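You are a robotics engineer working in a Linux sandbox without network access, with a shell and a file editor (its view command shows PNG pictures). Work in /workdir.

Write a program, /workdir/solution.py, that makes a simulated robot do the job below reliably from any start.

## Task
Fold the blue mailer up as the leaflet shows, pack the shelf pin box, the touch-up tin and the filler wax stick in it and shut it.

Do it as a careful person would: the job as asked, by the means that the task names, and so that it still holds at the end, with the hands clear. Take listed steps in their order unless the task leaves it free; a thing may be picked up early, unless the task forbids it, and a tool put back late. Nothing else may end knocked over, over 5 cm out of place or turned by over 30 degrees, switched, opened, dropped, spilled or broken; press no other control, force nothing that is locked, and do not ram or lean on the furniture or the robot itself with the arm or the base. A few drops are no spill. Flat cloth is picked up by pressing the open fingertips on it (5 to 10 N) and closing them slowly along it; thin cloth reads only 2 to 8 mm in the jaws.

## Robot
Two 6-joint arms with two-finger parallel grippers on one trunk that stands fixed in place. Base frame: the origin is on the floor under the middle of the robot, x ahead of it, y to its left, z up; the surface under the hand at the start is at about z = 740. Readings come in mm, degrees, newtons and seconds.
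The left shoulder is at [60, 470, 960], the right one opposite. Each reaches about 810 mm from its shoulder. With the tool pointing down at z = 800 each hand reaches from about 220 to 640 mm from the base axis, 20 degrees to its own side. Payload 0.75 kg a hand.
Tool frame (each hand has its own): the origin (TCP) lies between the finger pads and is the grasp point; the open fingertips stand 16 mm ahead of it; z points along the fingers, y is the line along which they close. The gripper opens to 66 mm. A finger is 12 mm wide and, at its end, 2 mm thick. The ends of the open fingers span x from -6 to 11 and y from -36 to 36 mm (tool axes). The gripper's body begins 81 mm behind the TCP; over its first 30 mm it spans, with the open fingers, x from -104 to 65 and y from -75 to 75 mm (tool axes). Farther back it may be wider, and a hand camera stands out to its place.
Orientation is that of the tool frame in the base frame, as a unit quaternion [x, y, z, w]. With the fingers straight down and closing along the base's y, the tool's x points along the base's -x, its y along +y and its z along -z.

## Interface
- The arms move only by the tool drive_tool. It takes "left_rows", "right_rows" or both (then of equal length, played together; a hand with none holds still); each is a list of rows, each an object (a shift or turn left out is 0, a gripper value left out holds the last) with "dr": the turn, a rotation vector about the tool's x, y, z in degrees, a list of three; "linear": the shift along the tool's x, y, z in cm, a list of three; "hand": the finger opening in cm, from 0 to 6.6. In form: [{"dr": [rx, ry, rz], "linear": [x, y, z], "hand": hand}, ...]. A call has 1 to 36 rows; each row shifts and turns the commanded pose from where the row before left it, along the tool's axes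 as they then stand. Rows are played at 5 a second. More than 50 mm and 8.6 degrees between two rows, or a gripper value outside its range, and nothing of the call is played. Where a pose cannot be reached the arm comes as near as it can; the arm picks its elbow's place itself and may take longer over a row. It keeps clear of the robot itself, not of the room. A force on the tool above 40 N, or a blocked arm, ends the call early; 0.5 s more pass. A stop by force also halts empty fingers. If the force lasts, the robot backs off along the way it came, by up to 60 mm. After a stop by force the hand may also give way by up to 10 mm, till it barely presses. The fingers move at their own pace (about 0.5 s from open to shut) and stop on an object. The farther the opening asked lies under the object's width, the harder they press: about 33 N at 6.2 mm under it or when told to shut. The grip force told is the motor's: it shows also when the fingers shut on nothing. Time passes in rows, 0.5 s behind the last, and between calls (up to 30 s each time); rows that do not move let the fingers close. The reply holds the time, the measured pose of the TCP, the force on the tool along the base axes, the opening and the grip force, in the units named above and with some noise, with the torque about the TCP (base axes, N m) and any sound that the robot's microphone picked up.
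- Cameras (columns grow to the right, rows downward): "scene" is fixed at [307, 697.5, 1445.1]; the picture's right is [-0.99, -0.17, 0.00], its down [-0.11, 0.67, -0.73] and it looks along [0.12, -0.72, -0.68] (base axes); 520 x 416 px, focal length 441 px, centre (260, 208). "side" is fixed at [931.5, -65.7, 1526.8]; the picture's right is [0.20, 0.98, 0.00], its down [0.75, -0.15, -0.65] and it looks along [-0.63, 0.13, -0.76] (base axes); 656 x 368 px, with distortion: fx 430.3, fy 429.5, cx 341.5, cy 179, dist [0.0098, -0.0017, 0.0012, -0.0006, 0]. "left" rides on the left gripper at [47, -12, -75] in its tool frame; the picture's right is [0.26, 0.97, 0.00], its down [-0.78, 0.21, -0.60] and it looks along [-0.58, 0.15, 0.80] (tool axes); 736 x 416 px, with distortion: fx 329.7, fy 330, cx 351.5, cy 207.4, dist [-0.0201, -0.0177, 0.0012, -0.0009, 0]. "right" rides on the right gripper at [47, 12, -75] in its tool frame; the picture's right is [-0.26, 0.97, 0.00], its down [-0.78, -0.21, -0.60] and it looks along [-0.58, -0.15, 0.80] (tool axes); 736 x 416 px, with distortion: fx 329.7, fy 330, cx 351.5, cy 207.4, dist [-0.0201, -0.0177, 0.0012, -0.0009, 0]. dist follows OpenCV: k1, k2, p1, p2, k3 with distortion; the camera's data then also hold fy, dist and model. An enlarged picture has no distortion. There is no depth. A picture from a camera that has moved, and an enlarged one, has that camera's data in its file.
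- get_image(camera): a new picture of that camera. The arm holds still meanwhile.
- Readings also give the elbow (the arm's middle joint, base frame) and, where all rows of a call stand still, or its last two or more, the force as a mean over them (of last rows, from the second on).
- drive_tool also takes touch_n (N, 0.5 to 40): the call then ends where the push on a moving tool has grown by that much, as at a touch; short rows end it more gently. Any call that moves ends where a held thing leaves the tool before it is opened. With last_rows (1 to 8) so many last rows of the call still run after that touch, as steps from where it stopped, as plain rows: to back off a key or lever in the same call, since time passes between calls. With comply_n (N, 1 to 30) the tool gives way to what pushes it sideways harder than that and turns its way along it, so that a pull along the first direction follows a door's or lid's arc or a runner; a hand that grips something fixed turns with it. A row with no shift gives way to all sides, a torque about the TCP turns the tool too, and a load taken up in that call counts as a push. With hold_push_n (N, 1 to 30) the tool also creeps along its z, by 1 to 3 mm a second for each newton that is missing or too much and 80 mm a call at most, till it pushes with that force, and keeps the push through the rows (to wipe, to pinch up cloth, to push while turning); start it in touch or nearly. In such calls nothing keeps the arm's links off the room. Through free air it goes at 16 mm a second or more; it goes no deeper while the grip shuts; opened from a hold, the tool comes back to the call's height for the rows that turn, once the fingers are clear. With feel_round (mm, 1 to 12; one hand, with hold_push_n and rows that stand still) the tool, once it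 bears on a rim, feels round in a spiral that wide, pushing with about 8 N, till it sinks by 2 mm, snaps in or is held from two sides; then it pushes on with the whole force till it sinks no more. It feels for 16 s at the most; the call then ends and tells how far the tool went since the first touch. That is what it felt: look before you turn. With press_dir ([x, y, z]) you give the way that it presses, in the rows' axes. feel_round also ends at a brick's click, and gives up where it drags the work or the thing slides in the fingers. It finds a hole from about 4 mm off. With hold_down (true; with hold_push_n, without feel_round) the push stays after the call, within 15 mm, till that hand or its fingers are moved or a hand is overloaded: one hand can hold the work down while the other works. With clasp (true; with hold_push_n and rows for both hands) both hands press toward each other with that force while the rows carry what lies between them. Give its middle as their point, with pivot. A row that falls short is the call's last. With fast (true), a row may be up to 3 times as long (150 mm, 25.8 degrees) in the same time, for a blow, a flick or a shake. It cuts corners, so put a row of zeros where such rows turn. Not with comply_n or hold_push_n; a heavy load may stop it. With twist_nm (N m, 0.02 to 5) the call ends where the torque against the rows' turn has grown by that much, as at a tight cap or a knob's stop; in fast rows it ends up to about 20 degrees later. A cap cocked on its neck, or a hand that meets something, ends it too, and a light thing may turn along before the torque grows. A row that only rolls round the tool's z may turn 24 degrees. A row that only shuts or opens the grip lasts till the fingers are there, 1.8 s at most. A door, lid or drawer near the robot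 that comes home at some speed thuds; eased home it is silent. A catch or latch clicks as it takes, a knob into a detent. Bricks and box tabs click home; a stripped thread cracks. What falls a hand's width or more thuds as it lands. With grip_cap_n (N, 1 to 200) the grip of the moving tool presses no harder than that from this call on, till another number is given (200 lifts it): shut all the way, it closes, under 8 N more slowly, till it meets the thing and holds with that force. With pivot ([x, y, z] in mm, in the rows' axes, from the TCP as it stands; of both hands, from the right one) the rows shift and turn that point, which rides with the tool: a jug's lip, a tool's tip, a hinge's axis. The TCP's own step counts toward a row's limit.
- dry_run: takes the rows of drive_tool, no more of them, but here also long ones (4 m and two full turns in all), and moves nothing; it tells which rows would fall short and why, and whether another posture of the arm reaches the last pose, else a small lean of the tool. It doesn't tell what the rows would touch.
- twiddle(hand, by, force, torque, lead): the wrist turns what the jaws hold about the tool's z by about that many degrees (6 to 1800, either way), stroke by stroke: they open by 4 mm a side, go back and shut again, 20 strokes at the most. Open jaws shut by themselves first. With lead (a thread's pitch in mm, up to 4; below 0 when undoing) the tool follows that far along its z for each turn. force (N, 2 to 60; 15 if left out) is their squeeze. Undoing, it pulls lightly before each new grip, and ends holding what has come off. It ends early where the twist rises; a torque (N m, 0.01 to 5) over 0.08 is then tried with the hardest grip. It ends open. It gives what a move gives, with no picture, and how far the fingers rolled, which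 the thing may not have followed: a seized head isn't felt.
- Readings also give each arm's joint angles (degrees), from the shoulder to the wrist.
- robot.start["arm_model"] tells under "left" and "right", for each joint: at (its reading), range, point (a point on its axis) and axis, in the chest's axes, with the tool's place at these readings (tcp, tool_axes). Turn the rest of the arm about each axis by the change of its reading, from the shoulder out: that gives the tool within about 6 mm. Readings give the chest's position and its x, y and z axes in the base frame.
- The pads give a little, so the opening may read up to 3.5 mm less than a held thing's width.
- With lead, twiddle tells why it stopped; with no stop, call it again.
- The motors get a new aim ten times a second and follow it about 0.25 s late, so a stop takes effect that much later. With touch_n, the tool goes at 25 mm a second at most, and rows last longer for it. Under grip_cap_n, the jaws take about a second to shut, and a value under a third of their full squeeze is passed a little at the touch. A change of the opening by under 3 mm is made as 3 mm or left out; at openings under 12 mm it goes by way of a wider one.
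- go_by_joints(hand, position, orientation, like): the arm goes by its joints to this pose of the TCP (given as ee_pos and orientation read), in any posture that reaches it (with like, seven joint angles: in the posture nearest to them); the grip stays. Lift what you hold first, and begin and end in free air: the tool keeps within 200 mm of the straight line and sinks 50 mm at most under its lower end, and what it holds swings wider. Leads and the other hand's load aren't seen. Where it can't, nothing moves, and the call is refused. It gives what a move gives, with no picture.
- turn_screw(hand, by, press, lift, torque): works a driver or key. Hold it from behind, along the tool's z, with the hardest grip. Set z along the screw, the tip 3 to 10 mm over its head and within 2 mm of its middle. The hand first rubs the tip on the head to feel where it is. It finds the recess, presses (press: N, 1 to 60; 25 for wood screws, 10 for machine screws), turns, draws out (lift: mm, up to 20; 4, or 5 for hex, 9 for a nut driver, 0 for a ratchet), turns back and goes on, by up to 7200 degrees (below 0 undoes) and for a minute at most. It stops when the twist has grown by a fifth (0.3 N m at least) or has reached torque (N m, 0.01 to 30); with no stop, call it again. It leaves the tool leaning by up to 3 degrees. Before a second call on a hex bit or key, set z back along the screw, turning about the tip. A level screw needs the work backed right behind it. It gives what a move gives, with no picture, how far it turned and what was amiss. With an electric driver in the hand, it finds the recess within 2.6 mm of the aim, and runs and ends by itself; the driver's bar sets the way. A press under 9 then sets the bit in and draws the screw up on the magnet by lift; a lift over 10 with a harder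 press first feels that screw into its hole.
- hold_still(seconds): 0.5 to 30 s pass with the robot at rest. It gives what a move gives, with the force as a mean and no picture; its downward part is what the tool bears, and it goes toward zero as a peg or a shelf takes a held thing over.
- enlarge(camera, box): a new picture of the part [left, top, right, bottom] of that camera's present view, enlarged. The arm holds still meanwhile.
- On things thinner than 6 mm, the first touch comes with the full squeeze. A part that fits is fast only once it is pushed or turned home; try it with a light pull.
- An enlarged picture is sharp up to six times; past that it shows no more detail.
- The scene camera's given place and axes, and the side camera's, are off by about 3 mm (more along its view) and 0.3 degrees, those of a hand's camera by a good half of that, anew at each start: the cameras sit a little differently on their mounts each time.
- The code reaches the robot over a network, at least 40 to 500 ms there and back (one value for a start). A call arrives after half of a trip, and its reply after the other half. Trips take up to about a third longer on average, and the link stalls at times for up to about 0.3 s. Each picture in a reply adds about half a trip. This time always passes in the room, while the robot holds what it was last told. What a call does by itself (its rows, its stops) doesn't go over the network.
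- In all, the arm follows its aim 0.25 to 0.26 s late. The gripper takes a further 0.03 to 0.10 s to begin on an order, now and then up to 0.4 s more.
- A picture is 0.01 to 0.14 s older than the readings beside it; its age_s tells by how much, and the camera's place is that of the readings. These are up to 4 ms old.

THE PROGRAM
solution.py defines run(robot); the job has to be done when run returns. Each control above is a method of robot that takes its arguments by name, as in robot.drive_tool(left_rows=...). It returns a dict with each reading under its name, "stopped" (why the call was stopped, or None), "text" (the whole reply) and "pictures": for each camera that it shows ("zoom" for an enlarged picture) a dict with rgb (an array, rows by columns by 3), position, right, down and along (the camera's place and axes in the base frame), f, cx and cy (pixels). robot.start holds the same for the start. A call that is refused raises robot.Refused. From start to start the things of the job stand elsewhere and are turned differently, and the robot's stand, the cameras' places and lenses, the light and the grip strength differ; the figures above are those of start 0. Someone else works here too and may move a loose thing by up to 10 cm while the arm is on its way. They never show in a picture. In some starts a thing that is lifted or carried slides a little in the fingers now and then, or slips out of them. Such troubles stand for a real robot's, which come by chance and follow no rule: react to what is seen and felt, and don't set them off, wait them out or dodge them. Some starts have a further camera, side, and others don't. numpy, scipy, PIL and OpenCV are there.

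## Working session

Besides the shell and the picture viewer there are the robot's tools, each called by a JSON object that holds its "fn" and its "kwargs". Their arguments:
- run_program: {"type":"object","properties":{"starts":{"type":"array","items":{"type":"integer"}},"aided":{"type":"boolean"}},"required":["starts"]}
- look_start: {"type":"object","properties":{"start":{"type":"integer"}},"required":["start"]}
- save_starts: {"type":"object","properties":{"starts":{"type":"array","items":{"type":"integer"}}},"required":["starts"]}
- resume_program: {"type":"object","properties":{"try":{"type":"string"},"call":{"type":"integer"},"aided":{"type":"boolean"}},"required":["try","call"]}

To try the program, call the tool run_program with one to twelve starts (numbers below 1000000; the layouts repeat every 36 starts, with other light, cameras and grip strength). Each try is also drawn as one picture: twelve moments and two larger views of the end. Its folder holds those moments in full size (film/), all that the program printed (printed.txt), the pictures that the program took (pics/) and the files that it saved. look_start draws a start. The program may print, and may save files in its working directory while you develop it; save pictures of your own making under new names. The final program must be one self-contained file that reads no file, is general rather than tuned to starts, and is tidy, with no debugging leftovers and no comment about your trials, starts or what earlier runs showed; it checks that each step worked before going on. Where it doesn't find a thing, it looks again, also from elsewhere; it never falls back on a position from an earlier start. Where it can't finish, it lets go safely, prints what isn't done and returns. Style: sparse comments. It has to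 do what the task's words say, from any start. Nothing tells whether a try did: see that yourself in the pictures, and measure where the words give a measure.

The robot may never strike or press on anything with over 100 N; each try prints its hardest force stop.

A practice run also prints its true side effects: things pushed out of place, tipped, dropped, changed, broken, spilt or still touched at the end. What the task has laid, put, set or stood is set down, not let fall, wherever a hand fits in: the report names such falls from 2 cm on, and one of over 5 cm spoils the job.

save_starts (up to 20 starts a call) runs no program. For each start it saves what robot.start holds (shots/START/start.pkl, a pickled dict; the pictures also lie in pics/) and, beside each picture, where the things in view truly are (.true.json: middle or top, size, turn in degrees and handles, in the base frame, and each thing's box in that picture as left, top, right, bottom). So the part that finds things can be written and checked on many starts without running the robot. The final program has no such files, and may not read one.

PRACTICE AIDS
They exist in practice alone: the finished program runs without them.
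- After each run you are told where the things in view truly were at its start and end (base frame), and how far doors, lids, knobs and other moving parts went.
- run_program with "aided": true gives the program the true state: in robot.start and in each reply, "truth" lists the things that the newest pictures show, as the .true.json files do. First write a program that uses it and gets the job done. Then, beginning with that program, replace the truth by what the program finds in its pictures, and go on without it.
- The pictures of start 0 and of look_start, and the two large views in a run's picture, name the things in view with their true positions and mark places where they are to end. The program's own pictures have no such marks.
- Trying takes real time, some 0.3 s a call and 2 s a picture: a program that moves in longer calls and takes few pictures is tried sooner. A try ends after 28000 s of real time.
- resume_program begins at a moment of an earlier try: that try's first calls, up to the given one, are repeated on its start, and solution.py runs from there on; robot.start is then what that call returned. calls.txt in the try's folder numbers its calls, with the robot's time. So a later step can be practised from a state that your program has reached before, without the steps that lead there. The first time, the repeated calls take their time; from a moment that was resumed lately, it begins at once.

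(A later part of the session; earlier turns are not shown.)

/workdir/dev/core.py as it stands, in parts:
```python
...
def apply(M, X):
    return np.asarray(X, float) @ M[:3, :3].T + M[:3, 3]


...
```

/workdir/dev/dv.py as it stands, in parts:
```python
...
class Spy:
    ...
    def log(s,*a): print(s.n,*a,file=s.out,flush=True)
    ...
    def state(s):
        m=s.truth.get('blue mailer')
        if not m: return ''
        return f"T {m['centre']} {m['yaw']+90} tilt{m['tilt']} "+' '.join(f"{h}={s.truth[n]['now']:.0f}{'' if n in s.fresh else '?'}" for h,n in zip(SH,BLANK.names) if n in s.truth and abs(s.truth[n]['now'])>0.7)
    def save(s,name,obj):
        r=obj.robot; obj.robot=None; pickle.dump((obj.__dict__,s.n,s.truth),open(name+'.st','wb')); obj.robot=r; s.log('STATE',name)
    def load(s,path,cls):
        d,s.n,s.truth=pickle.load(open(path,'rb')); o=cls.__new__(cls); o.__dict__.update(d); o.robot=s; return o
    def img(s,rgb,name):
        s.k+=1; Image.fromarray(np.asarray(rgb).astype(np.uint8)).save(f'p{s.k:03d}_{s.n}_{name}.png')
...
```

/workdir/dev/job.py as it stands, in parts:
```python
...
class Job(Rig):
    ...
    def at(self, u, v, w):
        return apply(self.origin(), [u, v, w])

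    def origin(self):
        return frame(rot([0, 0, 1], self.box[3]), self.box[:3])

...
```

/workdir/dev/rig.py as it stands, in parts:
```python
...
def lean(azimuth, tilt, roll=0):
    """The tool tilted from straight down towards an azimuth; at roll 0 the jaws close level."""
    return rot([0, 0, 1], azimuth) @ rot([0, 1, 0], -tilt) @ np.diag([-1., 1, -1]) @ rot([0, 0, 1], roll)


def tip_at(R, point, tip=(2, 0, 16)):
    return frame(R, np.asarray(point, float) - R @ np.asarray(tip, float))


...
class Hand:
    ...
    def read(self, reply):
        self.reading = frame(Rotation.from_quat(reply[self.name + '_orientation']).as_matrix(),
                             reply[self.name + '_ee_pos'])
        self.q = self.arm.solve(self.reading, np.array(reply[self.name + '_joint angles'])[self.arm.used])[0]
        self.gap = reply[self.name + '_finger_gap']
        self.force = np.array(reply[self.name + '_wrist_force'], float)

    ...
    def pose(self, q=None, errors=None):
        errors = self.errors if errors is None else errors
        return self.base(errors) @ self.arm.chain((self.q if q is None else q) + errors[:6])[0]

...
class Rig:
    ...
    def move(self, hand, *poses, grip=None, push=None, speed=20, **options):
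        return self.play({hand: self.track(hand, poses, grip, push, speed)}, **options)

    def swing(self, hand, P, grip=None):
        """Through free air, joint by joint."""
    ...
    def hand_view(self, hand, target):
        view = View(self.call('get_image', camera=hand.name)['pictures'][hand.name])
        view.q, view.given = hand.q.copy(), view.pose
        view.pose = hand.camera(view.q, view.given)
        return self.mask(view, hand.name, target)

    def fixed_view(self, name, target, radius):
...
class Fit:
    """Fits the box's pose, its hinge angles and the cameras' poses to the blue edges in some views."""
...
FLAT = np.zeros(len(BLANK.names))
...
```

```bash
cd /workdir/dev; cat rig.py; cat job.py; cat dv.py; cat fitcam.py; cat sheet.py
```

```text
from core import *

TABLE = 740.
OPEN = 66.
BENCH = cuboid(-250, 172, -620, 620, 770, 833)


class Stuck(Exception):
    pass


def lean(azimuth, tilt, roll=0):
    """The tool tilted from straight down towards an azimuth; at roll 0 the jaws close level."""
    return rot([0, 0, 1], azimuth) @ rot([0, 1, 0], -tilt) @ np.diag([-1., 1, -1]) @ rot([0, 0, 1], roll)


def tip_at(R, point, tip=(2, 0, 16)):
    return frame(R, np.asarray(point, float) - R @ np.asarray(tip, float))


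def blend(A, B, t):
    return frame(A[:3, :3] @ spin(t * rotvec(A[:3, :3].T @ B[:3, :3])), (1 - t) * A[:3, 3] + t * B[:3, 3])


def strides(A, B, mm, degrees):
    D = inv(A) @ B
    return max(1, int(np.ceil(max(norm(D[:3, 3]) / mm, np.degrees(norm(rotvec(D[:3, :3]))) / degrees))))


class Hand:
    """One arm: its calibration, and the command that makes its soft joints go where they should."""

    STIFFNESS = vec(2.7, 4, 3.9, 1, 2.5, 0.5)
    PRIOR = np.r_[np.full(6, 2.5), 7, 5, 4, np.full(3, 0.003), np.full(3, 2), np.full(3, 0.003)]

    def __init__(self, name, start):
        self.name, self.sign = name, SIGN[name]
        self.arm = Arm(start['arm_model'][name], np.array(start['chest position'], float))
        self.errors = np.zeros(18)
        self.play = np.array([vec(0.17, 1.15, 0.53, 0.3, 0.3, 0.3), vec(0, 0.17, 0.09, 0.3, 0.3, 0)])
        self.samples = []
        self.grip, self.push = OPEN, np.zeros(3)
        self.read(start)
        self.forget()

    def read(self, reply):
        self.reading = frame(Rotation.from_quat(reply[self.name + '_orientation']).as_matrix(),
                             reply[self.name + '_ee_pos'])
        self.q = self.arm.solve(self.reading, np.array(reply[self.name + '_joint angles'])[self.arm.used])[0]
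        self.gap = reply[self.name + '_finger_gap']
        self.force = np.array(reply[self.name + '_wrist_force'], float)

    def forget(self):
        self.aim, self.drift, self.push = self.q.copy(), np.zeros(6), np.zeros(3)
        self.command = self.reading.copy()

    def base(self, errors):
        foot = frame(np.eye(3), self.arm.point[0])
        return shifted(foot, errors[6:12]) @ inv(foot)

    def pose(self, q=None, errors=None):
        errors = self.errors if errors is None else errors
        return self.base(errors) @ self.arm.chain((self.q if q is None else q) + errors[:6])[0]

    def camera(self, q, given, errors=None):
        errors = self.errors if errors is None else errors
        return self.pose(q, errors) @ shifted(inv(self.arm.chain(q)[0]) @ given, errors[12:])

    def joints(self, P, near=None):
        q, miss = self.arm.solve(inv(self.base(self.errors)) @ P, None if near is None else near + self.errors[:6])
        q = q - self.errors[:6]
        if miss > 0.5 or q[4] < 6 or np.any(q < self.arm.range[:, 0] + 2) or np.any(q > self.arm.range[:, 1] - 2):
            return None
        return q

    def reaches(self, *poses):
        q = None
        for P in poses:
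            q = self.joints(P, q)
            if q is None:
                return False
        return True

    def parts(self, q=None, gap=None):
        q = self.q if q is None else q
        M, axes, p = self.arm.chain(q + self.errors[:6])
        parts = [apply(M, X) for X in gripper_parts(self.gap if gap is None else gap)]
        for a, b, across in ((p[5], p[4], axes[4]), (p[4], p[2], axes[2]), (p[2], p[1], axes[1]),
                             (p[1], p[1] - [0, 0, 120], axes[1])):
            along = unit(b - a)
            link = frame(np.c_[across, np.cross(along, across), along], a)
            parts.append(apply(link, cuboid(-38, 38, -38, 38, 0, norm(b - a) + 25)))
        return [apply(self.base(self.errors), X) for X in parts]

    def lead(self, q, push):
        """Takes q as the new aim and gives the command, which leads it by friction, sag and push."""
        self.drift = np.clip(self.drift + (q - self.aim) / 0.12, -1, 1)
        self.aim, self.push = q, push
        M, axes, points = self.arm.chain(q)
        torque = np.cross(axes, apply(M, [0, 0, 16]) - points) @ push / 1000
        band, sag = self.play
        return self.arm.chain(q + band * self.drift - sag * self.arm.weight_torque(q) + torque / self.STIFFNESS)[0]

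    def learn_play(self):
        lag = self.arm.solve(self.command, self.q)[0] - self.q
        self.samples.append((self.drift.copy(), -self.arm.weight_torque(self.q), lag))
        drift, load, lag = map(np.array, zip(*self.samples))
        for j in range(6):
            moved = abs(drift[:, j]) == 1
            A = np.c_[drift[moved, j], load[moved, j]]
            self.play[:, j] += np.linalg.solve(A.T @ A + np.diag([2, 10]), A.T @ (lag[moved, j] - A @ self.play[:, j]))


class Rig:
    """Both arms and the cameras."""

    def __init__(self, robot):
        self.robot = robot
        self.hands = {name: Hand(name, robot.start) for name in HANDS}
        self.left, self.right = self.hands.values()
        self.fixed = {name: View(p) for name, p in robot.start['pictures'].items() if name not in HANDS}
        self.heard = ''

    def other(self, hand):
        return self.right if hand is self.left else self.left

    def call(self, name, **arguments):
        reply = getattr(self.robot, name)(**arguments)
        if 'left_ee_pos' in reply:
            for hand in self.hands.values():
                hand.read(reply)
        self.heard += ''.join(line for line in reply['text'].lower().splitlines() if 'click' in line)
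        return reply

    def play(self, tracks, **options):
        """tracks: for each hand a list of (joint angles, push, grip), all of one length."""
        rows = {hand: [] for hand in tracks}
        for steps in zip(*tracks.values()):
            ends = {hand: (hand.command, hand.lead(q, push)) for hand, (q, push, _) in zip(tracks, steps)}
            n = max(strides(*pair, 48, 8.2) for pair in ends.values())
            for (hand, (A, B)), (_, _, grip) in zip(ends.items(), steps):
                for k in range(n):
                    D = inv(blend(A, B, k / n)) @ blend(A, B, (k + 1) / n)
                    row = {'linear': (D[:3, 3] / 10).tolist(), 'dr': np.degrees(rotvec(D[:3, :3])).tolist()}
                    if grip != hand.grip:
                        row['hand'] = float(np.clip(grip, 0, OPEN)) / 10
                    rows[hand].append(row)
                    hand.grip = grip
                hand.command = B
        for k in range(0, len(rows[hand]), 36):
            reply = self.call('drive_tool', **{h.name + '_rows': r[k:k + 36] for h, r in rows.items()}, **options)
            if reply['stopped']:
                for hand in tracks:
                    hand.forget()
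                raise Stuck(reply['stopped'])
        return reply

    def track(self, hand, poses, grip=None, push=None, speed=20):
        """Straight lines through the poses; grip and push may be given for each of them."""
        n = len(poses)
        grips = np.broadcast_to(hand.grip if grip is None else grip, n)
        pushes = np.broadcast_to(np.zeros(3) if push is None else push, (n, 3))
        q, A, g0, f0, steps = hand.aim, hand.pose(hand.aim), hand.grip, hand.push, []
        for B, g1, f1 in zip(poses, grips, pushes):
            m = max(strides(A, B, speed, min(7, speed / 3)), int(norm(f1 - f0) / 6))
            for t in np.arange(1, m + 1) / m:
                q = hand.joints(blend(A, B, t), q)
                if q is None:
                    raise Stuck('the %s hand does not reach' % hand.name)
                steps.append((q, f0 + t * (f1 - f0), g0 + t * (g1 - g0) if np.ndim(grip) else g1))
            A, g0, f0 = B, g1, f1
        return steps

    def move(self, hand, *poses, grip=None, push=None, speed=20, **options):
        return self.play({hand: self.track(hand, poses, grip, push, speed)}, **options)

    def swing(self, hand, P, grip=None):
        """Through free air, joint by joint."""
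        q = hand.joints(P)
        if q is None:
            raise Stuck('the %s hand does not reach' % hand.name)
        n = int(max(strides(hand.pose(hand.aim), P, 35, 7), abs(q - hand.aim).max() / 7)) + 1
        t = np.r_[np.arange(1, n) / n, 1 - 0.3 / n, 1]
        grip = hand.grip if grip is None else grip
        return self.play({hand: [(hand.aim + s * (q - hand.aim), np.zeros(3), grip) for s in t]})

    def set_grip(self, hand, grip, **options):
        return self.play({hand: [(hand.aim, hand.push, grip)]}, **options)

    def reset(self, hand):
        """Makes the commanded pose known again; the hand has to be in free air."""
        self.call('go_by_joints', hand=hand.name, position=hand.command[:3, 3].tolist(),
                  orientation=Rotation.from_matrix(hand.command[:3, :3]).as_quat().tolist())

    def mask(self, view, name, target):
        far = view.depth(target) + 60
        parts = [X for hand in self.hands.values() for k, X in enumerate(hand.parts())
                 if view.depth(X).min() < far and (hand.name != name or k < 2)]
        if name in self.fixed and view.pose[0, 3] < 172:
            parts.append(BENCH)
        view.hide(parts, 3)
        view.name = name
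        return view

    def hand_view(self, hand, target):
        view = View(self.call('get_image', camera=hand.name)['pictures'][hand.name])
        view.q, view.given = hand.q.copy(), view.pose
        view.pose = hand.camera(view.q, view.given)
        return self.mask(view, hand.name, target)

    def fixed_view(self, name, target, radius):
        whole = self.fixed[name]
        p, r = whole.project(target), radius * whole.f[0] / whole.depth(target)
        low, high = np.clip(p - r, 0, whole.size), np.clip(p + r, 0, whole.size)
        if np.any(high - low < 12):
            return None
        view = View(self.call('enlarge', camera=name, box=[int(v) for v in (*low, *high)])['pictures']['zoom'])
        view.pose = whole.pose.copy()
        return self.mask(view, name, target)


# ---------------------------------------------------------------- finding and following the blank

def top_view(view, image, centre, half, step, z):
    g = np.arange(-half, half + step / 2, step)
    X = np.stack(np.broadcast_arrays(centre[0] + g[:, None], centre[1] + g, z), -1)
    p = view.project(X)
    return view.sample(image, p), view.shows(p) & (view.depth(X) > 30)


def search_blank(views):
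    """The flat blank's place and turn, roughly, and how well it matches (1 at best)."""
    step, half, reach, centre = 5, 650, 300, (400, 50)
    vote = weight = 0
    for view in views:
        hue, seen = top_view(view, view.hue, centre, half, step, TABLE + 3)
        vote, weight = vote + seen * np.clip((hue - 0.12) / 0.05, -1, 1), weight + seen
    vote = (vote / np.maximum(weight, 1)).astype(np.float32)
    best = (-np.inf, None)
    for yaw in range(-180, 180, 3):
        shape = np.zeros((2 * reach // step + 1,) * 2, np.uint8)
        for outline in BLANK.outline:
            p = (outline @ rot([0, 0, 1], yaw)[:2, :2].T + reach) / step
            cv2.fillPoly(shape, [np.round(p[:, ::-1] * 16).astype(np.int32)], 1, shift=4)
        template = 2. * shape - cv2.dilate(shape, np.ones((9, 9), np.uint8))
        score = cv2.matchTemplate(vote, template.astype(np.float32), cv2.TM_CCORR) / abs(template).sum()
        i, j = np.unravel_index(score.argmax(), score.shape)
        if score[i, j] > best[0]:
            best = score[i, j], vec(centre[0] + i * step + reach - half, centre[1] + j * step + reach - half, TABLE, yaw)
    return best[1], best[0]


class Fit:
    """Fits the box's pose, its hinge angles and the cameras' poses to the blue edges in some views."""

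    def __init__(self, views, pose, angles, pose_sd, angle_sd, camera_sd, reaches):
        n = len(angles)
        sd = np.r_[pose_sd, pose_sd, 0, pose_sd / 3, angle_sd, np.tile(np.repeat(camera_sd, 3), len(views))]
        prior = np.diag(1 / np.maximum(sd, 1e-5) ** 2)
        cameras, x = [view.pose for view in views], np.zeros(len(sd))
        for reach in reaches:
            F = BLANK.frames(pose + x[:4], angles + x[4:4 + n])
            axes = np.einsum('nij,nj->ni', F[:, :3, :3], BLANK.axis)
            pivots = np.einsum('nij,nj->ni', F[:, :3, :3], BLANK.pivot) + F[:, :3, 3]
            axes[0], pivots[0] = (0, 0, 1), F[0, :3, 3]
            J, d, found, panels, scale = [], [], [], [], []
            for k, view in enumerate(views):
                X, p, normal, panel = edge_points(view, F)
                px = float(np.clip(reach * view.f[0] / norm(F[0, :3, 3] - view.pose[:3, 3]), 2.5, 45))
                offset, ok = find_edges(view, p, normal, px)
                g = edge_gradient(view, X, p, normal)
                turns = np.einsum('nji,ni->nj', np.cross(axes, X[:, None] - pivots), g) * np.radians(1)
                turns *= BLANK.moved_by[panel]
                rows = np.zeros((len(X), len(sd)))
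                rows[:, :3], rows[:, 3], rows[:, 5:4 + n] = g, turns[:, 0], turns[:, 1:]
                rows[:, 4 + n + 6 * k:10 + n + 6 * k] = -np.c_[g, np.cross(X - view.pose[:3, 3], g)]
                for store, part in zip((J, d, found, panels, scale), (rows, offset, ok, panel, np.full(len(X), px))):
                    store.append(part)
            J, d, found, panels, scale = map(np.concatenate, (J, d, found, panels, scale))
            dx = np.zeros(len(sd))
            for share in (1, 0.6, 0.35, 0.35):
                w = found / (1 + ((d - J @ dx) / (share * scale)) ** 2) ** 2 / np.maximum(1, scale / 3) ** 2
                self.information = J.T @ (J * w[:, None])
                dx = np.linalg.solve(self.information + prior, J.T @ (w * d) - prior @ x)
            x += dx
            for view, camera, twist in zip(views, cameras, x[4 + n:].reshape(-1, 6)):
                view.pose = shifted(camera, twist)
        self.pose, self.angles = pose + x[:4], angles + x[4:4 + n]
        self.sd = np.sqrt(np.diag(inv(self.information + prior)))
        self.matched = np.bincount(panels[found & (abs(d - J @ dx) < 0.5 * scale)], minlength=n)
        self.expected = np.bincount(panels, minlength=n)
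        self.share = self.matched.sum() / max(self.expected.sum(), 1)


FLAT = np.zeros(len(BLANK.names))


def locate_camera(view, pose, camera_sd):
    fit = Fit([view], pose, FLAT, 0, FLAT, camera_sd, (25, 20, 14, 10, 7, 5, 3, 2, 2, 2))
    return fit.information[-6:, -6:] if fit.matched.sum() > 70 and fit.share > 0.55 else None


def calibrate(hand, sightings):
    """Joint offsets and the places of the arm's foot and camera, from views of the flat blank."""
    def misses(errors):
        rows = []
        for view, _ in sightings:
            C = hand.camera(view.q, view.given, errors)
            rows.append(np.r_[C[:3, 3] - view.pose[:3, 3], rotvec(C[:3, :3] @ view.pose[:3, :3].T)])
        return np.array(rows)

    floor = np.diag(np.repeat([0.25, 0.001], 3) ** 2)
    weights = np.array([inv(inv(H + np.diag(np.repeat([1e-4, 1], 3))) + floor) for _, H in sightings])
    trust = np.ones(len(sightings))
    for _ in range(5):
        r = misses(hand.errors)
        J = np.stack([(misses(hand.errors + 0.01 * e) - r) / 0.01 for e in np.diag(hand.PRIOR)], -1)
        A = np.einsum('n,nia,nij->naj', trust, J, weights)
        step = np.linalg.solve(np.einsum('naj,njb->ab', A, J) + np.eye(18),
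                               -np.einsum('naj,nj->a', A, r) - hand.errors / hand.PRIOR)
        hand.errors = hand.errors + step * hand.PRIOR
        r = r + J @ step
        trust = 1 / (1 + np.einsum('ni,nij,nj->n', r, weights, r) / 40)
    return trust
from rig import *


class Job(Rig):
    def start(self):
        views = [self.mask(view, name, vec(400, 50, TABLE)) for name, view in self.fixed.items()]
        for hand in self.hands.values():
            self.reset(hand)
        self.play({hand: self.track(hand, [tip_at(lean(-70 * hand.sign, 10), [330, 330 * hand.sign, 1020])], speed=35)
                   for hand in self.hands.values()})
        for name in self.fixed:
            self.fixed[name] = self.mask(View(self.call('get_image', camera=name)['pictures'][name]), name, vec(400, 50, TABLE))
            views.append(self.fixed[name])
        self.box, score = search_blank(views)
        self.angles = FLAT.copy()
        self.robot.log('search', self.box, round(score, 2))
        views = [self.fixed_view(name, self.at(70, 0, 0), 270) for name in self.fixed]
        fit = Fit([v for v in views if v], self.box, FLAT, 10, FLAT, (3, 0.005), (14, 10, 7, 5, 3, 2, 2))
        self.box = fit.pose
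        self.robot.log('fit', self.box, round(fit.share, 2), fit.matched.sum(), self.robot.state())
        for view in views:
            if view:
                self.fixed[view.name].pose = view.pose
        for hand in self.hands.values():
            self.survey(hand)

    def at(self, u, v, w):
        return apply(self.origin(), [u, v, w])

    def origin(self):
        return frame(rot([0, 0, 1], self.box[3]), self.box[:3])

    def park(self, hand):
        self.swing(hand, tip_at(lean(-70 * hand.sign, 10), [330, 330 * hand.sign, 1020]), OPEN)

    def survey(self, hand):
        s, sightings = hand.sign, []
        for azimuth, tilt, roll, u, v, height in [(70, 5, 0, 40, 30, 210), (40, 25, 0, 70, 20, 130),
                                                  (90, 30, 80, 0, 80, 150), (50, 10, 130, 20, 90, 200),
                                                  (100, 40, -80, 90, 70, 130), (30, 35, -130, 50, 90, 170),
                                                  (80, 15, -60, 110, 40, 190), (60, 45, 60, 20, 60, 110)]:
            R = lean(-s * azimuth, tilt, s * roll)
            sight = R @ [-0.5, 0.15 * s, 0.85]
            eye = self.at(u, s * v, 0) + sight * (height + 70) / sight[2]
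            P = tip_at(R, eye, (47, -12 * s, -75))
            P[0, 3] = np.clip(P[0, 3], 260, 520)
            for _ in range(6):
                if hand.reaches(P):
                    break
                P[1, 3] += 25 * s
            else:
                continue
            self.swing(hand, P)
            self.robot.log(hand.name, 'miss', hand.pose()[:3, 3] - P[:3, 3], 'dq', np.round((hand.q - hand.aim) * 100).astype(int))
            hand.learn_play()
            view = self.hand_view(hand, self.at(0, 0, 0))
            C = view.pose
            information = locate_camera(view, self.box, (8, 0.05))
            self.robot.log('   view', information is not None, view.pose[:3, 3] - C[:3, 3], np.degrees(rotvec(view.pose[:3, :3] @ C[:3, :3].T)))
            if information is not None:
                sightings.append((view, information))
                trust = calibrate(hand, sightings)
        self.robot.log(hand.name, np.round(trust, 2), hand.errors * np.r_[np.ones(9), [57] * 3, 1, 1, 1, [57] * 3], np.round(hand.play * 100))
        self.park(hand)
import pickle, os, time
from PIL import Image
from rig import *
import fitcam
np.set_printoptions(precision=1,suppress=True,linewidth=200)
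KEY=lambda n:{'front wall':'front','back wall':'back','tuck flap':'tuck'}.get(n,n.replace(' wall top',' top').replace(' wall','').replace('lid wing','wing'))
SH=[''.join(w[0] for w in n.split()) if ' ' in n else n for n in BLANK.names]
class Spy:
    def __init__(s,robot):
        s.r=robot; s.start=robot.start; s.Refused=robot.Refused; s.n=0; s.truth={}; s.fresh=set(); s.k=0; s.out=open('log.txt','a'); s.note(robot.start); s.t=0
    def note(s,r):
        if r.get('truth'):
            s.fresh=set()
            for t in r['truth']: k=KEY(t['name'].replace('blue mailer ','')); s.truth[k]=t; s.fresh.add(k)
    def log(s,*a): print(s.n,*a,file=s.out,flush=True)
    def __getattr__(s,f):
        def call(**kw):
            s.n+=1
            try: r=getattr(s.r,f)(**kw)
            except Exception as e: s.log('REFUSED',f,str(e)[:300]); raise
            s.note(r); s.t=r.get('t',s.t)
            ex={k:v for k,v in r.items() if not any(x in k for x in ('ee_pos','orientation','force','torque','finger_gap','joint','elbow','chest','pictures','truth','text','stopped','taken','times;')) and k!='t'}
            if ex or r['stopped']: s.log('NOTE',f,r['stopped'],ex)
            return r
        return call
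    def state(s):
        m=s.truth.get('blue mailer')
        if not m: return ''
        return f"T {m['centre']} {m['yaw']+90} tilt{m['tilt']} "+' '.join(f"{h}={s.truth[n]['now']:.0f}{'' if n in s.fresh else '?'}" for h,n in zip(SH,BLANK.names) if n in s.truth and abs(s.truth[n]['now'])>0.7)
    def save(s,name,obj):
        r=obj.robot; obj.robot=None; pickle.dump((obj.__dict__,s.n,s.truth),open(name+'.st','wb')); obj.robot=r; s.log('STATE',name)
    def load(s,path,cls):
        d,s.n,s.truth=pickle.load(open(path,'rb')); o=cls.__new__(cls); o.__dict__.update(d); o.robot=s; return o
    def img(s,rgb,name):
        s.k+=1; Image.fromarray(np.asarray(rgb).astype(np.uint8)).save(f'p{s.k:03d}_{s.n}_{name}.png')
def angs(a): return ' '.join(f'{h}={x:.0f}' for h,x in zip(SH,a) if abs(x)>0.7)
from core import *
def fit_camera(view,F,sig=(10,0.06),reaches=(40,30,20,14,10,7,5,4,3,3)):
    P0=view.pose.copy(); x=np.zeros(6); W0=np.diag(1/np.repeat(sig,3)**2)
    for reach in reaches:
        X,p,n,panel=edge_points(view,F)
        if len(X)<10: return None
        d,ok=find_edges(view,p,n,reach); g=edge_gradient(view,X,p,n)
        J=-np.c_[g,np.cross(X-view.pose[:3,3],g)][ok]; r=d[ok]; dx=np.zeros(6)
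        for c in (reach,reach/2,reach/4,reach/4):
            w=1/(1+((r-J@dx)/c)**2)**2/max(1,reach/4)**2
            H=J.T@(J*w[:,None]); dx=np.linalg.solve(H+W0,J.T@(w*r)-W0@x)
        x+=dx; view.pose=shifted(P0,x)
    res=r-J@dx
    return dict(x=x,H=H,n=len(X),good=int((abs(res)<1).sum()),rms=float(np.sqrt(np.mean(np.minimum(res**2,1)))),X=X[ok],res=res,g=g[ok],panel=panel[ok])
def draw(view,F,rgb=None,k=1):
    im=np.ascontiguousarray((view.rgb if rgb is None else rgb).astype(np.uint8)); im[view.hidden>0]=im[view.hidden>0]*0.7+[40,0,0]
    im=cv2.resize(im,None,fx=k,fy=k,interpolation=cv2.INTER_CUBIC)
    X,p,n,panel=edge_points(view,F); d,ok=find_edges(view,p,n,2)
    for a,o in zip(p,ok): cv2.circle(im,tuple(np.round(((a+0.5)*k-0.5)*8).astype(int)),8,(0,255,0) if o else (255,60,0),-1,cv2.LINE_AA,3)
    return im
def tile(ims,cols,w,path='/tmp/a.png'):
    ims=[cv2.resize(i,(w,int(i.shape[0]*w/i.shape[1])),interpolation=cv2.INTER_AREA) for i in ims]; h=max(i.shape[0] for i in ims)
    W=np.zeros((h*((len(ims)+cols-1)//cols),cols*w,3),np.uint8)
    for k,i in enumerate(ims): W[k//cols*h:k//cols*h+i.shape[0],k%cols*w:k%cols*w+w]=i
    cv2.imwrite(path,W[...,::-1])
import sys,glob,os
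from PIL import Image, ImageDraw
run=sorted(glob.glob('/workdir/runs/%s*'%sys.argv[1]))[-1]; pat=sys.argv[2] if len(sys.argv)>2 else 'p*.png'; cols=int(sys.argv[3]) if len(sys.argv)>3 else 3; w=int(sys.argv[4]) if len(sys.argv)>4 else 520
fs=sorted(f for p in pat.split(',') for f in glob.glob(run+'/'+p)); ims=[Image.open(f).convert('RGB') for f in fs]
h=max(int(i.height*w/i.width) for i in ims)
W=Image.new('RGB',(cols*w,h*((len(ims)+cols-1)//cols)))
for k,(f,i) in enumerate(zip(fs,ims)):
    i=i.resize((w,int(i.height*w/i.width)),Image.LANCZOS); ImageDraw.Draw(i).text((3,2),os.path.basename(f)[:-4],fill=(255,255,0)); W.paste(i,((k%cols)*w,(k//cols)*h))
W.save('/tmp/a.png'); print(run,len(ims),W.size)
```

```bash
cd /workdir; ls; ls runs; ls runs/009_start2 runs/009_start2/pics | head -60; cat runs/009_start2/calls.txt | tail -15; cat dev/u.py
```

```text
dev
pics
runs
shots
solution.py
start0
003_start0
004_start22
005_start24
006_start0
007_start6
008_start2
008_start24
008_start6
009_start2
runs/009_start2:
cal.st
calls.txt
drag.st
film
film.png
log.txt
pics
printed.txt
solution.py

runs/009_start2/pics:
000_left.json
000_left.png
000_right.json
000_right.png
000_scene.json
000_scene.png
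000_side.json
000_side.png
004_scene.json
004_scene.png
005_side.json
005_side.png
006_zoom.json
006_zoom.png
007_zoom.json
007_zoom.png
009_left.json
009_left.png
012_left.json
012_left.png
016_left.json
016_left.png
020_left.json
020_left.png
023_left.json
023_left.png
026_left.json
026_left.png
029_left.json
029_left.png
033_left.json
033_left.png
039_right.json
039_right.png
042_right.json
042_right.png
045_right.json
045_right.png
047_right.json
047_right.png
050_right.json
050_right.png
054_right.json
054_right.png
058_right.json
058_right.png
062_right.json
062_right.png
45 126.4 s drive_tool
46 128.0 s drive_tool
47 128.1 s get_image
48 136.2 s drive_tool
49 142.5 s drive_tool
50 145.5 s drive_tool
51 147.2 s drive_tool
52 148.1 s drive_tool
53 148.9 s drive_tool
54 149.7 s drive_tool
55 150.9 s drive_tool
56 152.2 s drive_tool
57 153.4 s drive_tool
58 154.8 s drive_tool
59 158.2 s drive_tool
import numpy as np, json, cv2, pickle, glob, os
from PIL import Image
def loadpic(path):
    j=json.load(open(path[:-4]+'.json')); p={k:(np.array(v) if isinstance(v,list) else v) for k,v in j.items()}
    p['rgb']=np.array(Image.open(path).convert('RGB')); return p
def proj(p,X):
    X=np.asarray(X,float); d=X-p['position']
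    R=np.array([p['right'],p['down'],p['along']],float); U,_,V=np.linalg.svd(R); R=U@V
    c=d@R.T; x=c[...,0]/c[...,2]; y=c[...,1]/c[...,2]
    if 'dist' in p:
        k1,k2,p1,p2,k3=p['dist']; r2=x*x+y*y; f=1+k1*r2+k2*r2*r2+k3*r2**3
        x,y=x*f+2*p1*x*y+p2*(r2+2*x*x), y*f+p1*(r2+2*y*y)+2*p2*x*y
    return np.stack([p['f']*x+p['cx'],p.get('fy',p['f'])*y+p['cy']],-1)
def rect(p,c,ang,ur,vr,z,s):
    # picture: right = -v, up = +u
    u=np.arange(ur[1],ur[0],-1/s); v=np.arange(vr[1],vr[0],-1/s); V,U=np.meshgrid(v,u)
    ca,sa=np.cos(ang),np.sin(ang)
    X=np.stack([c[0]+ca*U-sa*V,c[1]+sa*U+ca*V,np.full_like(U,z)],-1)
    q=proj(p,X).astype(np.float32)-0.5
    return cv2.remap(p['rgb'],q[...,0],q[...,1],cv2.INTER_CUBIC)
```

View /workdir/start0/pics/000_side.png

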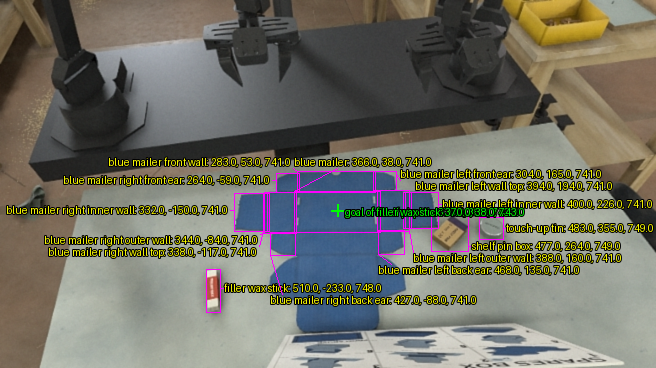

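```bash
cd /workdir; cat runs/007_start6/printed.txt | head -40; cat runs/007_start6/log.txt 2>/dev/null | head -40; python3 - <<'E'
import json
t=json.load(open('/workdir/shots/2/pics/000_side.true.json')) if __import__('os').path.exists('/workdir/shots/2/pics/000_side.true.json') else None
import glob; print(glob.glob('/workdir/shots/2/*'))
if t: 
    for x in (t if isinstance(t,list) else t.get('things',t))[:4]: print(x)
E
```

```text
2 hold | r tip[343.   93.6 751.9] e[ 3.7  8.4 27.6] r[ 2.  -0.6 -0.3] F[-5.4 -9.9 18. ] g66.0
down tip [ -0.5 238.6  -0.7] F [-5.0, 2.0, 4.6] [-4.1, -8.9, 18.3]    [341.0, 75.0, 741.0] -100.0 0 
(222, -5) tip [  5.7 231.9  -0.6] F [0.4, 15.3, 11.7] [-4.6, -10.4, 17.1]    [341.0, 74.0, 741.0] -100.0 0 
(214, -4) tip [  7.4 226.3  -0.3] F [2.2, 14.6, 9.2] [-3.7, -11.1, 19.3]    [340.0, 68.0, 742.0] -102.0 0 
(208, -3) tip [  7.8 220.8  -0.3] F [2.6, 13.8, 5.5] [-3.7, -10.0, 17.0]    [339.0, 63.0, 741.0] -103.0 0 
(206, 2) tip [  7.3 220.6  -0.2] F [6.7, 15.3, 1.3] [-5.3, -12.7, 19.2]    [338.0, 63.0, 741.0] -103.0 0 
(205, 7) tip [  5.4 220.7  -0.2] F [7.8, 15.8, -5.0] [-4.9, -12.6, 18.9]    [338.0, 63.0, 741.0] -103.0 0 
(204, 12) tip [  5.8 219.2   4.7] F [6.4, 14.6, -5.0] [-4.7, -11.6, 18.4]    [338.0, 62.0, 741.0] -103.0 0 lwt=2 liw=2
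(202, 18) tip [  7.  217.6  11.3] F [7.2, 14.4, -3.8] [-4.1, -11.6, 19.6]    [338.0, 61.0, 741.0] -103.0 0 lwt=4 liw=5
(198, 26) tip [  7.9 212.2  20.6] F [7.0, 14.2, -1.4] [-4.0, -10.5, 18.5]    [337.0, 58.0, 741.0] -104.0 0 lwt=8 liw=10
(190, 36) tip [  8.4 204.6  32.9] F [5.6, 15.9, 4.1] [-2.5, -10.3, 18.2]    [336.0, 57.0, 741.0] -104.0 0 lwt=12 liw=18
(180, 46) tip [  7.8 190.8  47.5] F [2.7, 11.9, 10.2] [-3.4, -8.9, 17.5]    [336.0, 56.0, 741.0] -104.0 0 lwt=3 liw=48
off tip [  3.7 229.   48.1] F [1.7, -1.7, -0.4] [-2.5, -10.0, 17.7]    [336.0, 57.0, 741.0] -104.0 0 liw=23
['/workdir/shots/2/start.pkl', '/workdir/shots/2/pics']
{'name': 'blue mailer', 'centre': [355.0, 51.0, 741.0], 'size': [186.0, 108.0, 3.0], 'yaw': -98.0, 'tilt': 0, 'foot_top_z': [740.0, 743.0], 'box': [287, 177, 374, 228]}
{'name': 'shelf pin box', 'centre': [428.0, 408.0, 749.0], 'size': [70.0, 44.0, 18.0], 'yaw': -58.0, 'tilt': 0, 'foot_top_z': [740.0, 758.0], 'box': [469, 222, 508, 253]}
{'name': 'blue mailer inside', 'top': [359.0, 51.0, 743.0], 'size': [142.0, 81.0], 'yaw': -98.0}
{'name': 'touch-up tin', 'centre': [602.0, 251.0, 749.0], 'size': [48.0, 48.0, 18.0], 'yaw': -122.0, 'tilt': 0, 'foot_top_z': [740.0, 758.0], 'box': [407, 294, 432, 320]}
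```

```bash
cd /workdir; cat >> dev/dv.py <<'E'
def true_box(j):
    m=j.robot.truth['blue mailer']; return vec(m['centre'][0],m['centre'][1],740,m['yaw']+90)
def snap(j,name='z',cams=('side',),r=230,c=(30,0,50)):
    for cam in cams:
        v=j.fixed_view(cam,j.at(*c),r)
        if v: j.robot.img(v.rgb,name)
def where(j,h,tip):
    return apply(inv(j.origin()),apply(h.pose(),tip))
E
cat > solution.py <<'E'
import sys; sys.path.insert(0,'/workdir/dev')
from dv import *
from job import *
def run(robot):
    spy=Spy(robot); j=spy.load('/workdir/runs/009_start2/drag.st',Job)
    j.box=vec(351,5,740,-3)
    snap(j); 
    L,Rr=j.left,j.right
    P=lambda R,p,tip=(2,0,16): j.origin()@tip_at(R,p,tip)
    H=lean(60,25); j.swing(Rr,P(H,[-10,-50,90],(8,0,16)))
    j.move(Rr,P(H,[-10,-50,12],(8,0,16))); j.move(Rr,P(H,[-10,-50,3],(8,0,16)),speed=4)
    j.move(Rr,P(H,[-10,-50,2],(8,0,16)),push=[0,0,-18],speed=4)
    spy.log('hold',where(j,Rr,(8,0,16)),Rr.force,spy.state())
    tip=(8,33,16)
    def sh(t): spy.log(t,'tip',where(j,L,tip),'F',L.force,spy.state())
    def ori(tilt,up): return rot([0,1,0],up)@lean(-90,tilt)
    j.swing(L,P(ori(45,6),[118,130,80],tip))
    j.move(L,P(ori(45,6),[117,103,12],tip)); sh('over')
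    j.move(L,P(ori(45,6),[117,103,0],tip),speed=3); sh('down')
    j.move(L,P(ori(45,6),[117,103,-1],tip),push=[0,0,-3],speed=3); sh('down')
    j.move(L,P(ori(45,6),[112,103,0],tip),push=[-4,0,-1],speed=2); sh('push')
    spy.save('edge',j); snap(j)
    for th in (5,10,20,30,40,50):
        t=np.radians(th)
        j.move(L,P(ori(45+th*0.35,6-th*0.12),[54+58*np.cos(t),103,58*np.sin(t)],tip),push=[-4*np.cos(t),0,-4*np.sin(t)*0+1],speed=4); sh(th)
    snap(j)
    for u,v,w in ((80,100,42),(68,92,40),(56,80,40)):
        j.move(L,P(ori(63,0),[u,v,w],tip),speed=5); sh((u,v,w))
    snap(j); spy.save('up',j)
E
```

```text
(no output)
```

{"fn": "resume_program", "kwargs": {"try": "009_start2", "call": 59, "aided": true}}

```text
start 2: the program ran to its end; ended at 185 s after 22 calls; force stops 0; side effects: sp box is still touched; picture: runs/010_start2/film.png
truly, at the start (base frame, mm): blue mailer middle [355.0, 51.0, 741.0], turned -98.0 degrees; shelf pin box middle [428.0, 408.0, 749.0], turned -58.0 degrees; blue mailer inside top [359.0, 51.0, 743.0], turned -98.0 degrees; touch-up tin middle [602.0, 251.0, 749.0], turned -122.0 degrees; filler wax stick middle [445.0, -258.0, 748.0], turned -22.0 degrees; blue mailer right outer wall middle [338.0, -71.0, 741.0], turned to -0.0 degrees (shut 90.0, open 0.0); blue mailer right wall top middle [333.0, -105.0, 741.0], turned to 0.0 degrees (shut 90.0, open 0.0); blue mailer right back ear middle [421.0, -73.0, 741.0], turned to 0.0 degrees (shut 90.0, open 0.0); blue mailer right front ear middle [257.0, -50.0, 741.0], turned to -0.0 degrees (shut 90.0, open 0.0); blue mailer right inner wall middle [328.0, -138.0, 741.0], turned to 0.0 degrees (shut 90.0, open 0.0); blue mailer left inner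 wall middle [381.0, 241.0, 741.0], turned to 0.0 degrees (shut 90.0, open 0.0); blue mailer back wall middle [439.0, 40.0, 741.0], turned to -0.0 degrees (shut 90.0, open 0.0); blue mailer left wall top middle [376.0, 208.0, 741.0], turned to 0.0 degrees (shut 90.0, open 0.0); blue mailer front wall middle [271.0, 63.0, 741.0], turned to 0.0 degrees (shut 90.0, open 0.0); blue mailer right lid wing middle [506.0, -75.0, 741.0], turned to 0.0 degrees (shut 90.0, open 0.0); blue mailer left outer wall middle [372.0, 174.0, 741.0], turned to -0.0 degrees (shut 90.0, open 0.0)
truly, at the end (base frame, mm): blue mailer middle [350.0, 7.0, 741.0], turned -92.0 degrees; shelf pin box middle [428.0, 408.0, 749.0], turned -58.0 degrees; blue mailer inside top [354.0, 7.0, 743.0], turned -92.0 degrees; touch-up tin middle [602.0, 251.0, 749.0], turned -122.0 degrees; filler wax stick middle [445.0, -258.0, 748.0], turned -22.0 degrees; blue mailer left outer wall middle [355.0, 131.0, 742.0], turned to 0.0 degrees (shut 90.0, open 0.0); blue mailer right outer wall middle [345.0, -117.0, 742.0], turned to 0.0 degrees (shut 90.0, open 0.0); blue mailer left back ear middle [437.0, 118.0, 742.0], turned to 0.0 degrees (shut 90.0, open 0.0); blue mailer front wall middle [266.0, 11.0, 742.0], turned to 0.0 degrees (shut 90.0, open 0.0); blue mailer left wall top middle [356.0, 165.0, 742.0], turned to -0.0 degrees (shut 90.0, open 0.0); blue mailer right front ear middle [262.0, -103.0, 742.0], turned to 0.0 degrees (shut 90.0, open 0.0); blue mailer right wall top middle [343.0, -150.0, 742.0], turned to -0.0 degrees (shut 90.0, open 0.0); blue mailer back wall middle [434.0, 4.0, 742.0], turned to 0.3 degrees (shut 90.0, open 0.0); blue mailer right back ear middle [428.0, -110.0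, 742.0], turned to 0.0 degrees (shut 90.0, open 0.0); blue mailer left inner wall middle [357.0, 198.0, 742.0], turned to -0.0 degrees (shut 90.0, open 0.0); blue mailer left front ear middle [271.0, 124.0, 742.0], turned to 0.0 degrees (shut 90.0, open 0.0)
truly, parts that move: blue mailer right outer wall turns from 90 (shut) to 0 (open) degrees: -0 at the start, -0 to -0 on the way, 0 at the end; blue mailer right wall top turns from 90 (shut) to 0 (open) degrees: 0 at the start, 0 to 0 on the way, -0 at the end; blue mailer right back ear turns from 90 (shut) to 0 (open) degrees: 0 at the start, 0 to 0 on the way, 0 at the end; blue mailer right front ear turns from 90 (shut) to 0 (open) degrees: -0 at the start, -0 to -0 on the way, 0 at the end; blue mailer right inner wall turns from 90 (shut) to 0 (open) degrees: 0 at the start, 0 to 0 on the way, -0 at the end; blue mailer left inner wall turns from 90 (shut) to 0 (open) degrees: 0 at the start, 0 to 0 on the way, -0 at the end; blue mailer back wall turns from 90 (shut) to 0 (open) degrees: -0 at the start, -0 to 6.2 on the way, 0.3 at the end; blue mailer left wall top turns from 90 (shut) to 0 (open) degrees: 0 at the start, 0 to 0 on the way, -0 at the end
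```

```bash
cd /workdir; cat runs/010_start2/log.txt; python3 dev/sheet.py 010 'p*.png' 2 600
```

```text
64 hold [-10.6 -50.6   2.6] [ 1.5 -0.7 29.1] T [352.0, 6.0, 741.0] -3.0 tilt0 
66 over tip [117.  102.8  15.1] F [-6.4  4.3  3.6] T [352.0, 6.0, 741.0] -3.0 tilt0 
67 down tip [118.  102.1   3.4] F [-5.3  3.5  3.1] T [352.0, 6.0, 741.0] -3.0 tilt0 
68 down tip [117.7 102.7  -0.8] F [-2.8  2.6  3.3] T [352.0, 6.0, 741.0] -3.0 tilt0 
69 push tip [112.3 105.   -0.8] F [13.6 -4.6 -4.8] T [351.0, 7.0, 741.0] -3.0 tilt0 
69 STATE edge
71 5 tip [111.8 105.1   2.5] F [11.8 -4.  -7. ] T [351.0, 7.0, 741.0] -3.0 tilt0 back=3 lbe=1
72 10 tip [110.7 105.8   6.7] F [12.4 -3.  -7.5] T [350.0, 7.0, 742.0] -3.0 tilt0 back=6 lbe=5
73 20 tip [103.6 102.8  16.5] F [ 7.8 -4.1 -5.8] T [350.0, 7.0, 741.0] -2.0 tilt0 
74 30 tip [97.1 99.6 27.3] F [ 6.7 -4.  -5.2] T [350.0, 7.0, 741.0] -2.0 tilt0 
75 40 tip [ 92.8 100.2  34.6] F [ 6.2 -4.7 -6.5] T [350.0, 7.0, 741.0] -2.0 tilt0 
76 50 tip [ 86.2 100.6  43.1] F [ 6.  -3.5 -5.1] T [350.0, 7.0, 741.0] -2.0 tilt0 
78 (80, 100, 42) tip [78.3 99.6 41.8] F [ 7.2 -2.7 -6.4] T [350.0, 7.0, 741.0] -2.0 tilt0 
79 (68, 92, 40) tip [66.8 92.1 39.2] F [ 6.  -3.3 -5.4] T [350.0, 7.0, 741.0] -2.0 tilt0 
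80 (56, 80, 40) tip [55.3 80.4 39.4] F [ 5.8 -3.1 -5.9] T [350.0, 7.0, 741.0] -2.0 tilt0 
81 STATE up
/workdir/runs/010_start2 4 (1200, 682)
```

View /tmp/a.png

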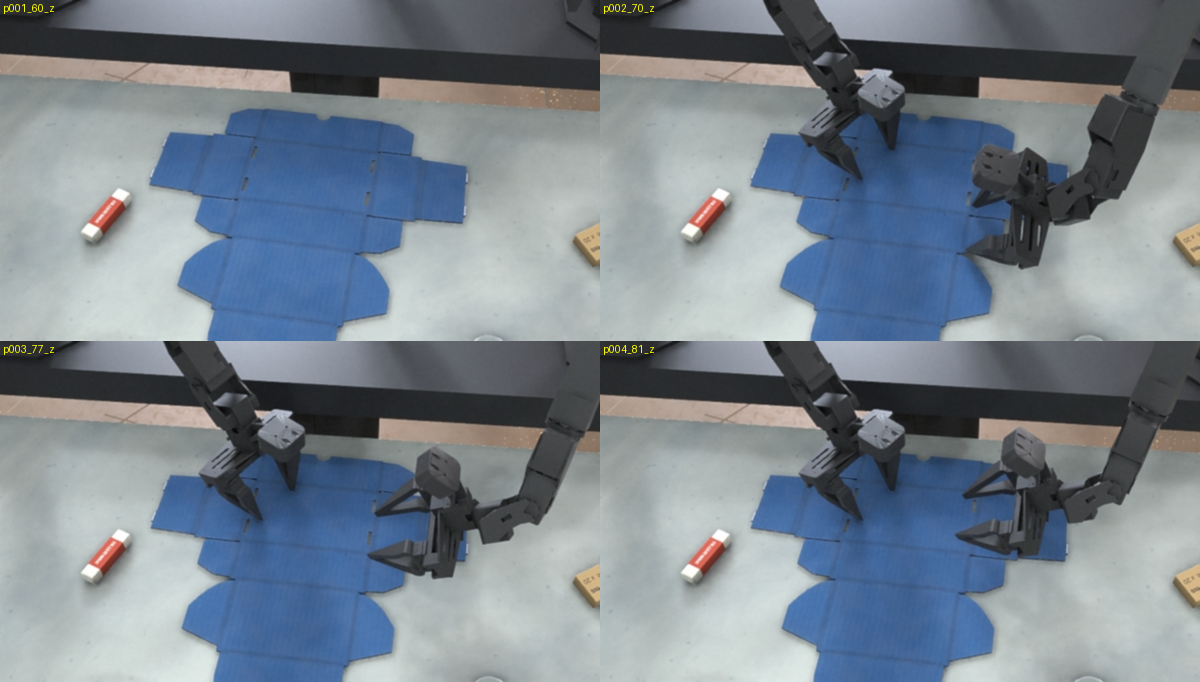

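```bash
cd /workdir; python3 - <<'E'
s=open('dev/job.py').read()
s=s.replace('''    def park(self, hand):''','''    def put(self, R, point, tip=(2, 0, 16)):
        return self.origin() @ tip_at(R, point, tip)

    def look(self, pose_sd=4, angle_sd=FLAT, reaches=(8, 6, 4, 3, 2, 2), hands=()):
        target = self.at(30, 0, 40)
        views = [self.fixed_view(name, target, 240) for name in self.fixed]
        views = [v for v in views if v] + [self.hand_view(hand, target) for hand in hands]
        fit = Fit(views, self.box, self.angles, pose_sd, angle_sd, (0.2, 0.0002), reaches)
        self.box, self.angles, self.views = fit.pose, fit.angles, views
        return fit

    def park(self, hand):''')
open('dev/job.py','w').write(s)
s=open('dev/dv.py').read()
s=s.replace("r=obj.robot; obj.robot=None;","obj.views=None; r=obj.robot; obj.robot=None;")
open('dev/dv.py','w').write(s)
E
cat > solution.py <<'E'
import sys; sys.path.insert(0,'/workdir/dev')
from dv import *
from job import *
def run(robot):
    spy=Spy(robot); j=spy.load('/workdir/runs/009_start2/drag.st',Job)
    j.box=vec(351,5,740,-3)
    f=j.look(); spy.log(j.box,f.share,f.sd[:4]*10,spy.state())
    L,Rr=j.left,j.right; P=j.put
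    H=lean(75,35); j.swing(Rr,P(H,[-10,35,90],(8,0,16)))
    j.move(Rr,P(H,[-10,35,12],(8,0,16))); j.move(Rr,P(H,[-10,35,3],(8,0,16)),speed=4)
    j.move(Rr,P(H,[-10,35,2],(8,0,16)),push=[0,0,-20],speed=4)
    spy.log('hold',where(j,Rr,(8,0,16)),Rr.force,spy.state())
    tip=(8,33,16)
    def sh(t): spy.log(t,'tip',where(j,L,tip),'F',L.force,spy.state())
    def ori(tilt,up): return rot([0,1,0],up)@lean(-90,tilt)
    j.swing(L,P(ori(45,6),[118,130,80],tip))
    for tilt,push in ((45,8),(25,5),(25,8),(45,12)):
        f=j.look(); spy.log('---',tilt,push,j.box,f.share,f.sd[:4]*10,spy.state())
        j.move(L,P(ori(tilt,6),[117,105,12],tip),P(ori(tilt,6),[117,105,-1],tip),speed=6)
        j.move(L,P(ori(tilt,6),[117,105,-1],tip),P(ori(tilt,6),[113,105,0],tip),push=[[0,0,-3],[-push,0,-2]],speed=3); sh('push')
        for th in (7,14,21):
            t=np.radians(th)
            j.move(L,P(ori(tilt,6),[54+59*np.cos(t),105,59*np.sin(t)],tip),push=[-push*np.cos(t),0,-push*np.sin(t)+1],speed=4); sh(th)
        j.move(L,P(ori(45,6),[118,125,25],tip),P(ori(45,6),[118,130,60],tip),speed=10); sh('off')
E
cat > dev/r.sh <<'E'
#!/bin/bash
d=$(ls -d /workdir/runs/$1* | tail -1); cat $d/log.txt; tail -5 $d/printed.txt
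E
chmod +x dev/r.sh
```

```text
(no output)
```

{"fn": "resume_program", "kwargs": {"try": "009_start2", "call": 59, "aided": true}}

```text
start 2: the program ran to its end; ended at 211 s after 39 calls; force stops 0; side effects: sp box is still touched; picture: runs/011_start2/film.png
truly, at the start (base frame, mm): blue mailer middle [355.0, 51.0, 741.0], turned -98.0 degrees; shelf pin box middle [428.0, 408.0, 749.0], turned -58.0 degrees; blue mailer inside top [359.0, 51.0, 743.0], turned -98.0 degrees; touch-up tin middle [602.0, 251.0, 749.0], turned -122.0 degrees; filler wax stick middle [445.0, -258.0, 748.0], turned -22.0 degrees; blue mailer right outer wall middle [338.0, -71.0, 741.0], turned to -0.0 degrees (shut 90.0, open 0.0); blue mailer right wall top middle [333.0, -105.0, 741.0], turned to 0.0 degrees (shut 90.0, open 0.0); blue mailer right back ear middle [421.0, -73.0, 741.0], turned to 0.0 degrees (shut 90.0, open 0.0); blue mailer right front ear middle [257.0, -50.0, 741.0], turned to -0.0 degrees (shut 90.0, open 0.0); blue mailer right inner wall middle [328.0, -138.0, 741.0], turned to 0.0 degrees (shut 90.0, open 0.0); blue mailer left inner wall middle [381.0, 241.0, 741.0], turned to 0.0 degrees (shut 90.0, open 0.0); blue mailer back wall middle [439.0, 40.0, 741.0], turned to -0.0 degrees (shut 90.0, open 0.0); blue mailer left wall top middle [376.0, 208.0, 741.0], turned to 0.0 degrees (shut 90.0, open 0.0); blue mailer front wall middle [271.0, 63.0, 741.0], turned to 0.0 degrees (shut 90.0, open 0.0); blue mailer right lid wing middle [506.0, -75.0, 741.0], turned to 0.0 degrees (shut 90.0, open 0.0); blue mailer left outer wall middle [372.0, 174.0, 741.0], turned to -0.0 degrees (shut 90.0, open 0.0)
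truly, at the end (base frame, mm): blue mailer middle [346.0, 8.0, 741.0], turned -90.0 degrees; shelf pin box middle [428.0, 408.0, 749.0], turned -58.0 degrees; blue mailer inside top [350.0, 8.0, 743.0], turned -90.0 degrees; touch-up tin middle [602.0, 251.0, 749.0], turned -122.0 degrees; filler wax stick middle [445.0, -258.0, 748.0], turned -22.0 degrees; blue mailer left back ear middle [429.0, 122.0, 742.0], turned to 0.1 degrees (shut 90.0, open 0.0); blue mailer front wall middle [261.0, 8.0, 742.0], turned to 0.0 degrees (shut 90.0, open 0.0); blue mailer left outer wall middle [346.0, 132.0, 742.0], turned to 0.1 degrees (shut 90.0, open 0.0); blue mailer back wall middle [430.0, 8.0, 742.0], turned to 0.4 degrees (shut 90.0, open 0.0); blue mailer left front ear middle [263.0, 122.0, 742.0], turned to 0.0 degrees (shut 90.0, open 0.0); blue mailer left lid wing middle [514.0, 112.0, 742.0], turned to 0.1 degrees (shut 90.0, open 0.0); blue mailer left wall top middle [346.0, 166.0, 742.0], turned to -0.0 degrees (shut 90.0, open 0.0); blue mailer left inner wall middle [346.0, 199.0, 742.0], turned to -0.0 degrees (shut 90.0, open 0.0); blue mailer right outer wall middle [345.0, -116.0, 742.0], turned to 0.2 degrees (shut 90.0, open 0.0); blue mailer right front ear middle [262.0, -105.0, 742.0], turned to 0.0 degrees (shut 90.0, open 0.0); blue mailer lid middle [513.0, 8.0, 742.0], turned to -0.6 degrees (shut 90.0, open 0.0)
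truly, parts that move: blue mailer right outer wall turns from 90 (shut) to 0 (open) degrees: -0 at the start, -0 to 0.2 on the way, 0.2 at the end; blue mailer right wall top turns from 90 (shut) to 0 (open) degrees: 0 at the start, 0 to 0 on the way, 0 at the end; blue mailer right back ear turns from 90 (shut) to 0 (open) degrees: 0 at the start, 0 to 0 on the way, 0 at the end; blue mailer right front ear turns from 90 (shut) to 0 (open) degrees: -0 at the start, -0 to -0 on the way, 0 at the end; blue mailer right inner wall turns from 90 (shut) to 0 (open) degrees: 0 at the start, 0 to 0 on the way, 0 at the end; blue mailer left inner wall turns from 90 (shut) to 0 (open) degrees: 0 at the start, 0 to 0 on the way, -0 at the end; blue mailer back wall turns from 90 (shut) to 0 (open) degrees: -0 at the start, -0 to 12.9 on the way, 0.4 at the end; blue mailer left wall top turns from 90 (shut) to 0 (open) degrees: 0 at the start, 0 to 0 on the way, -0 at the end
```

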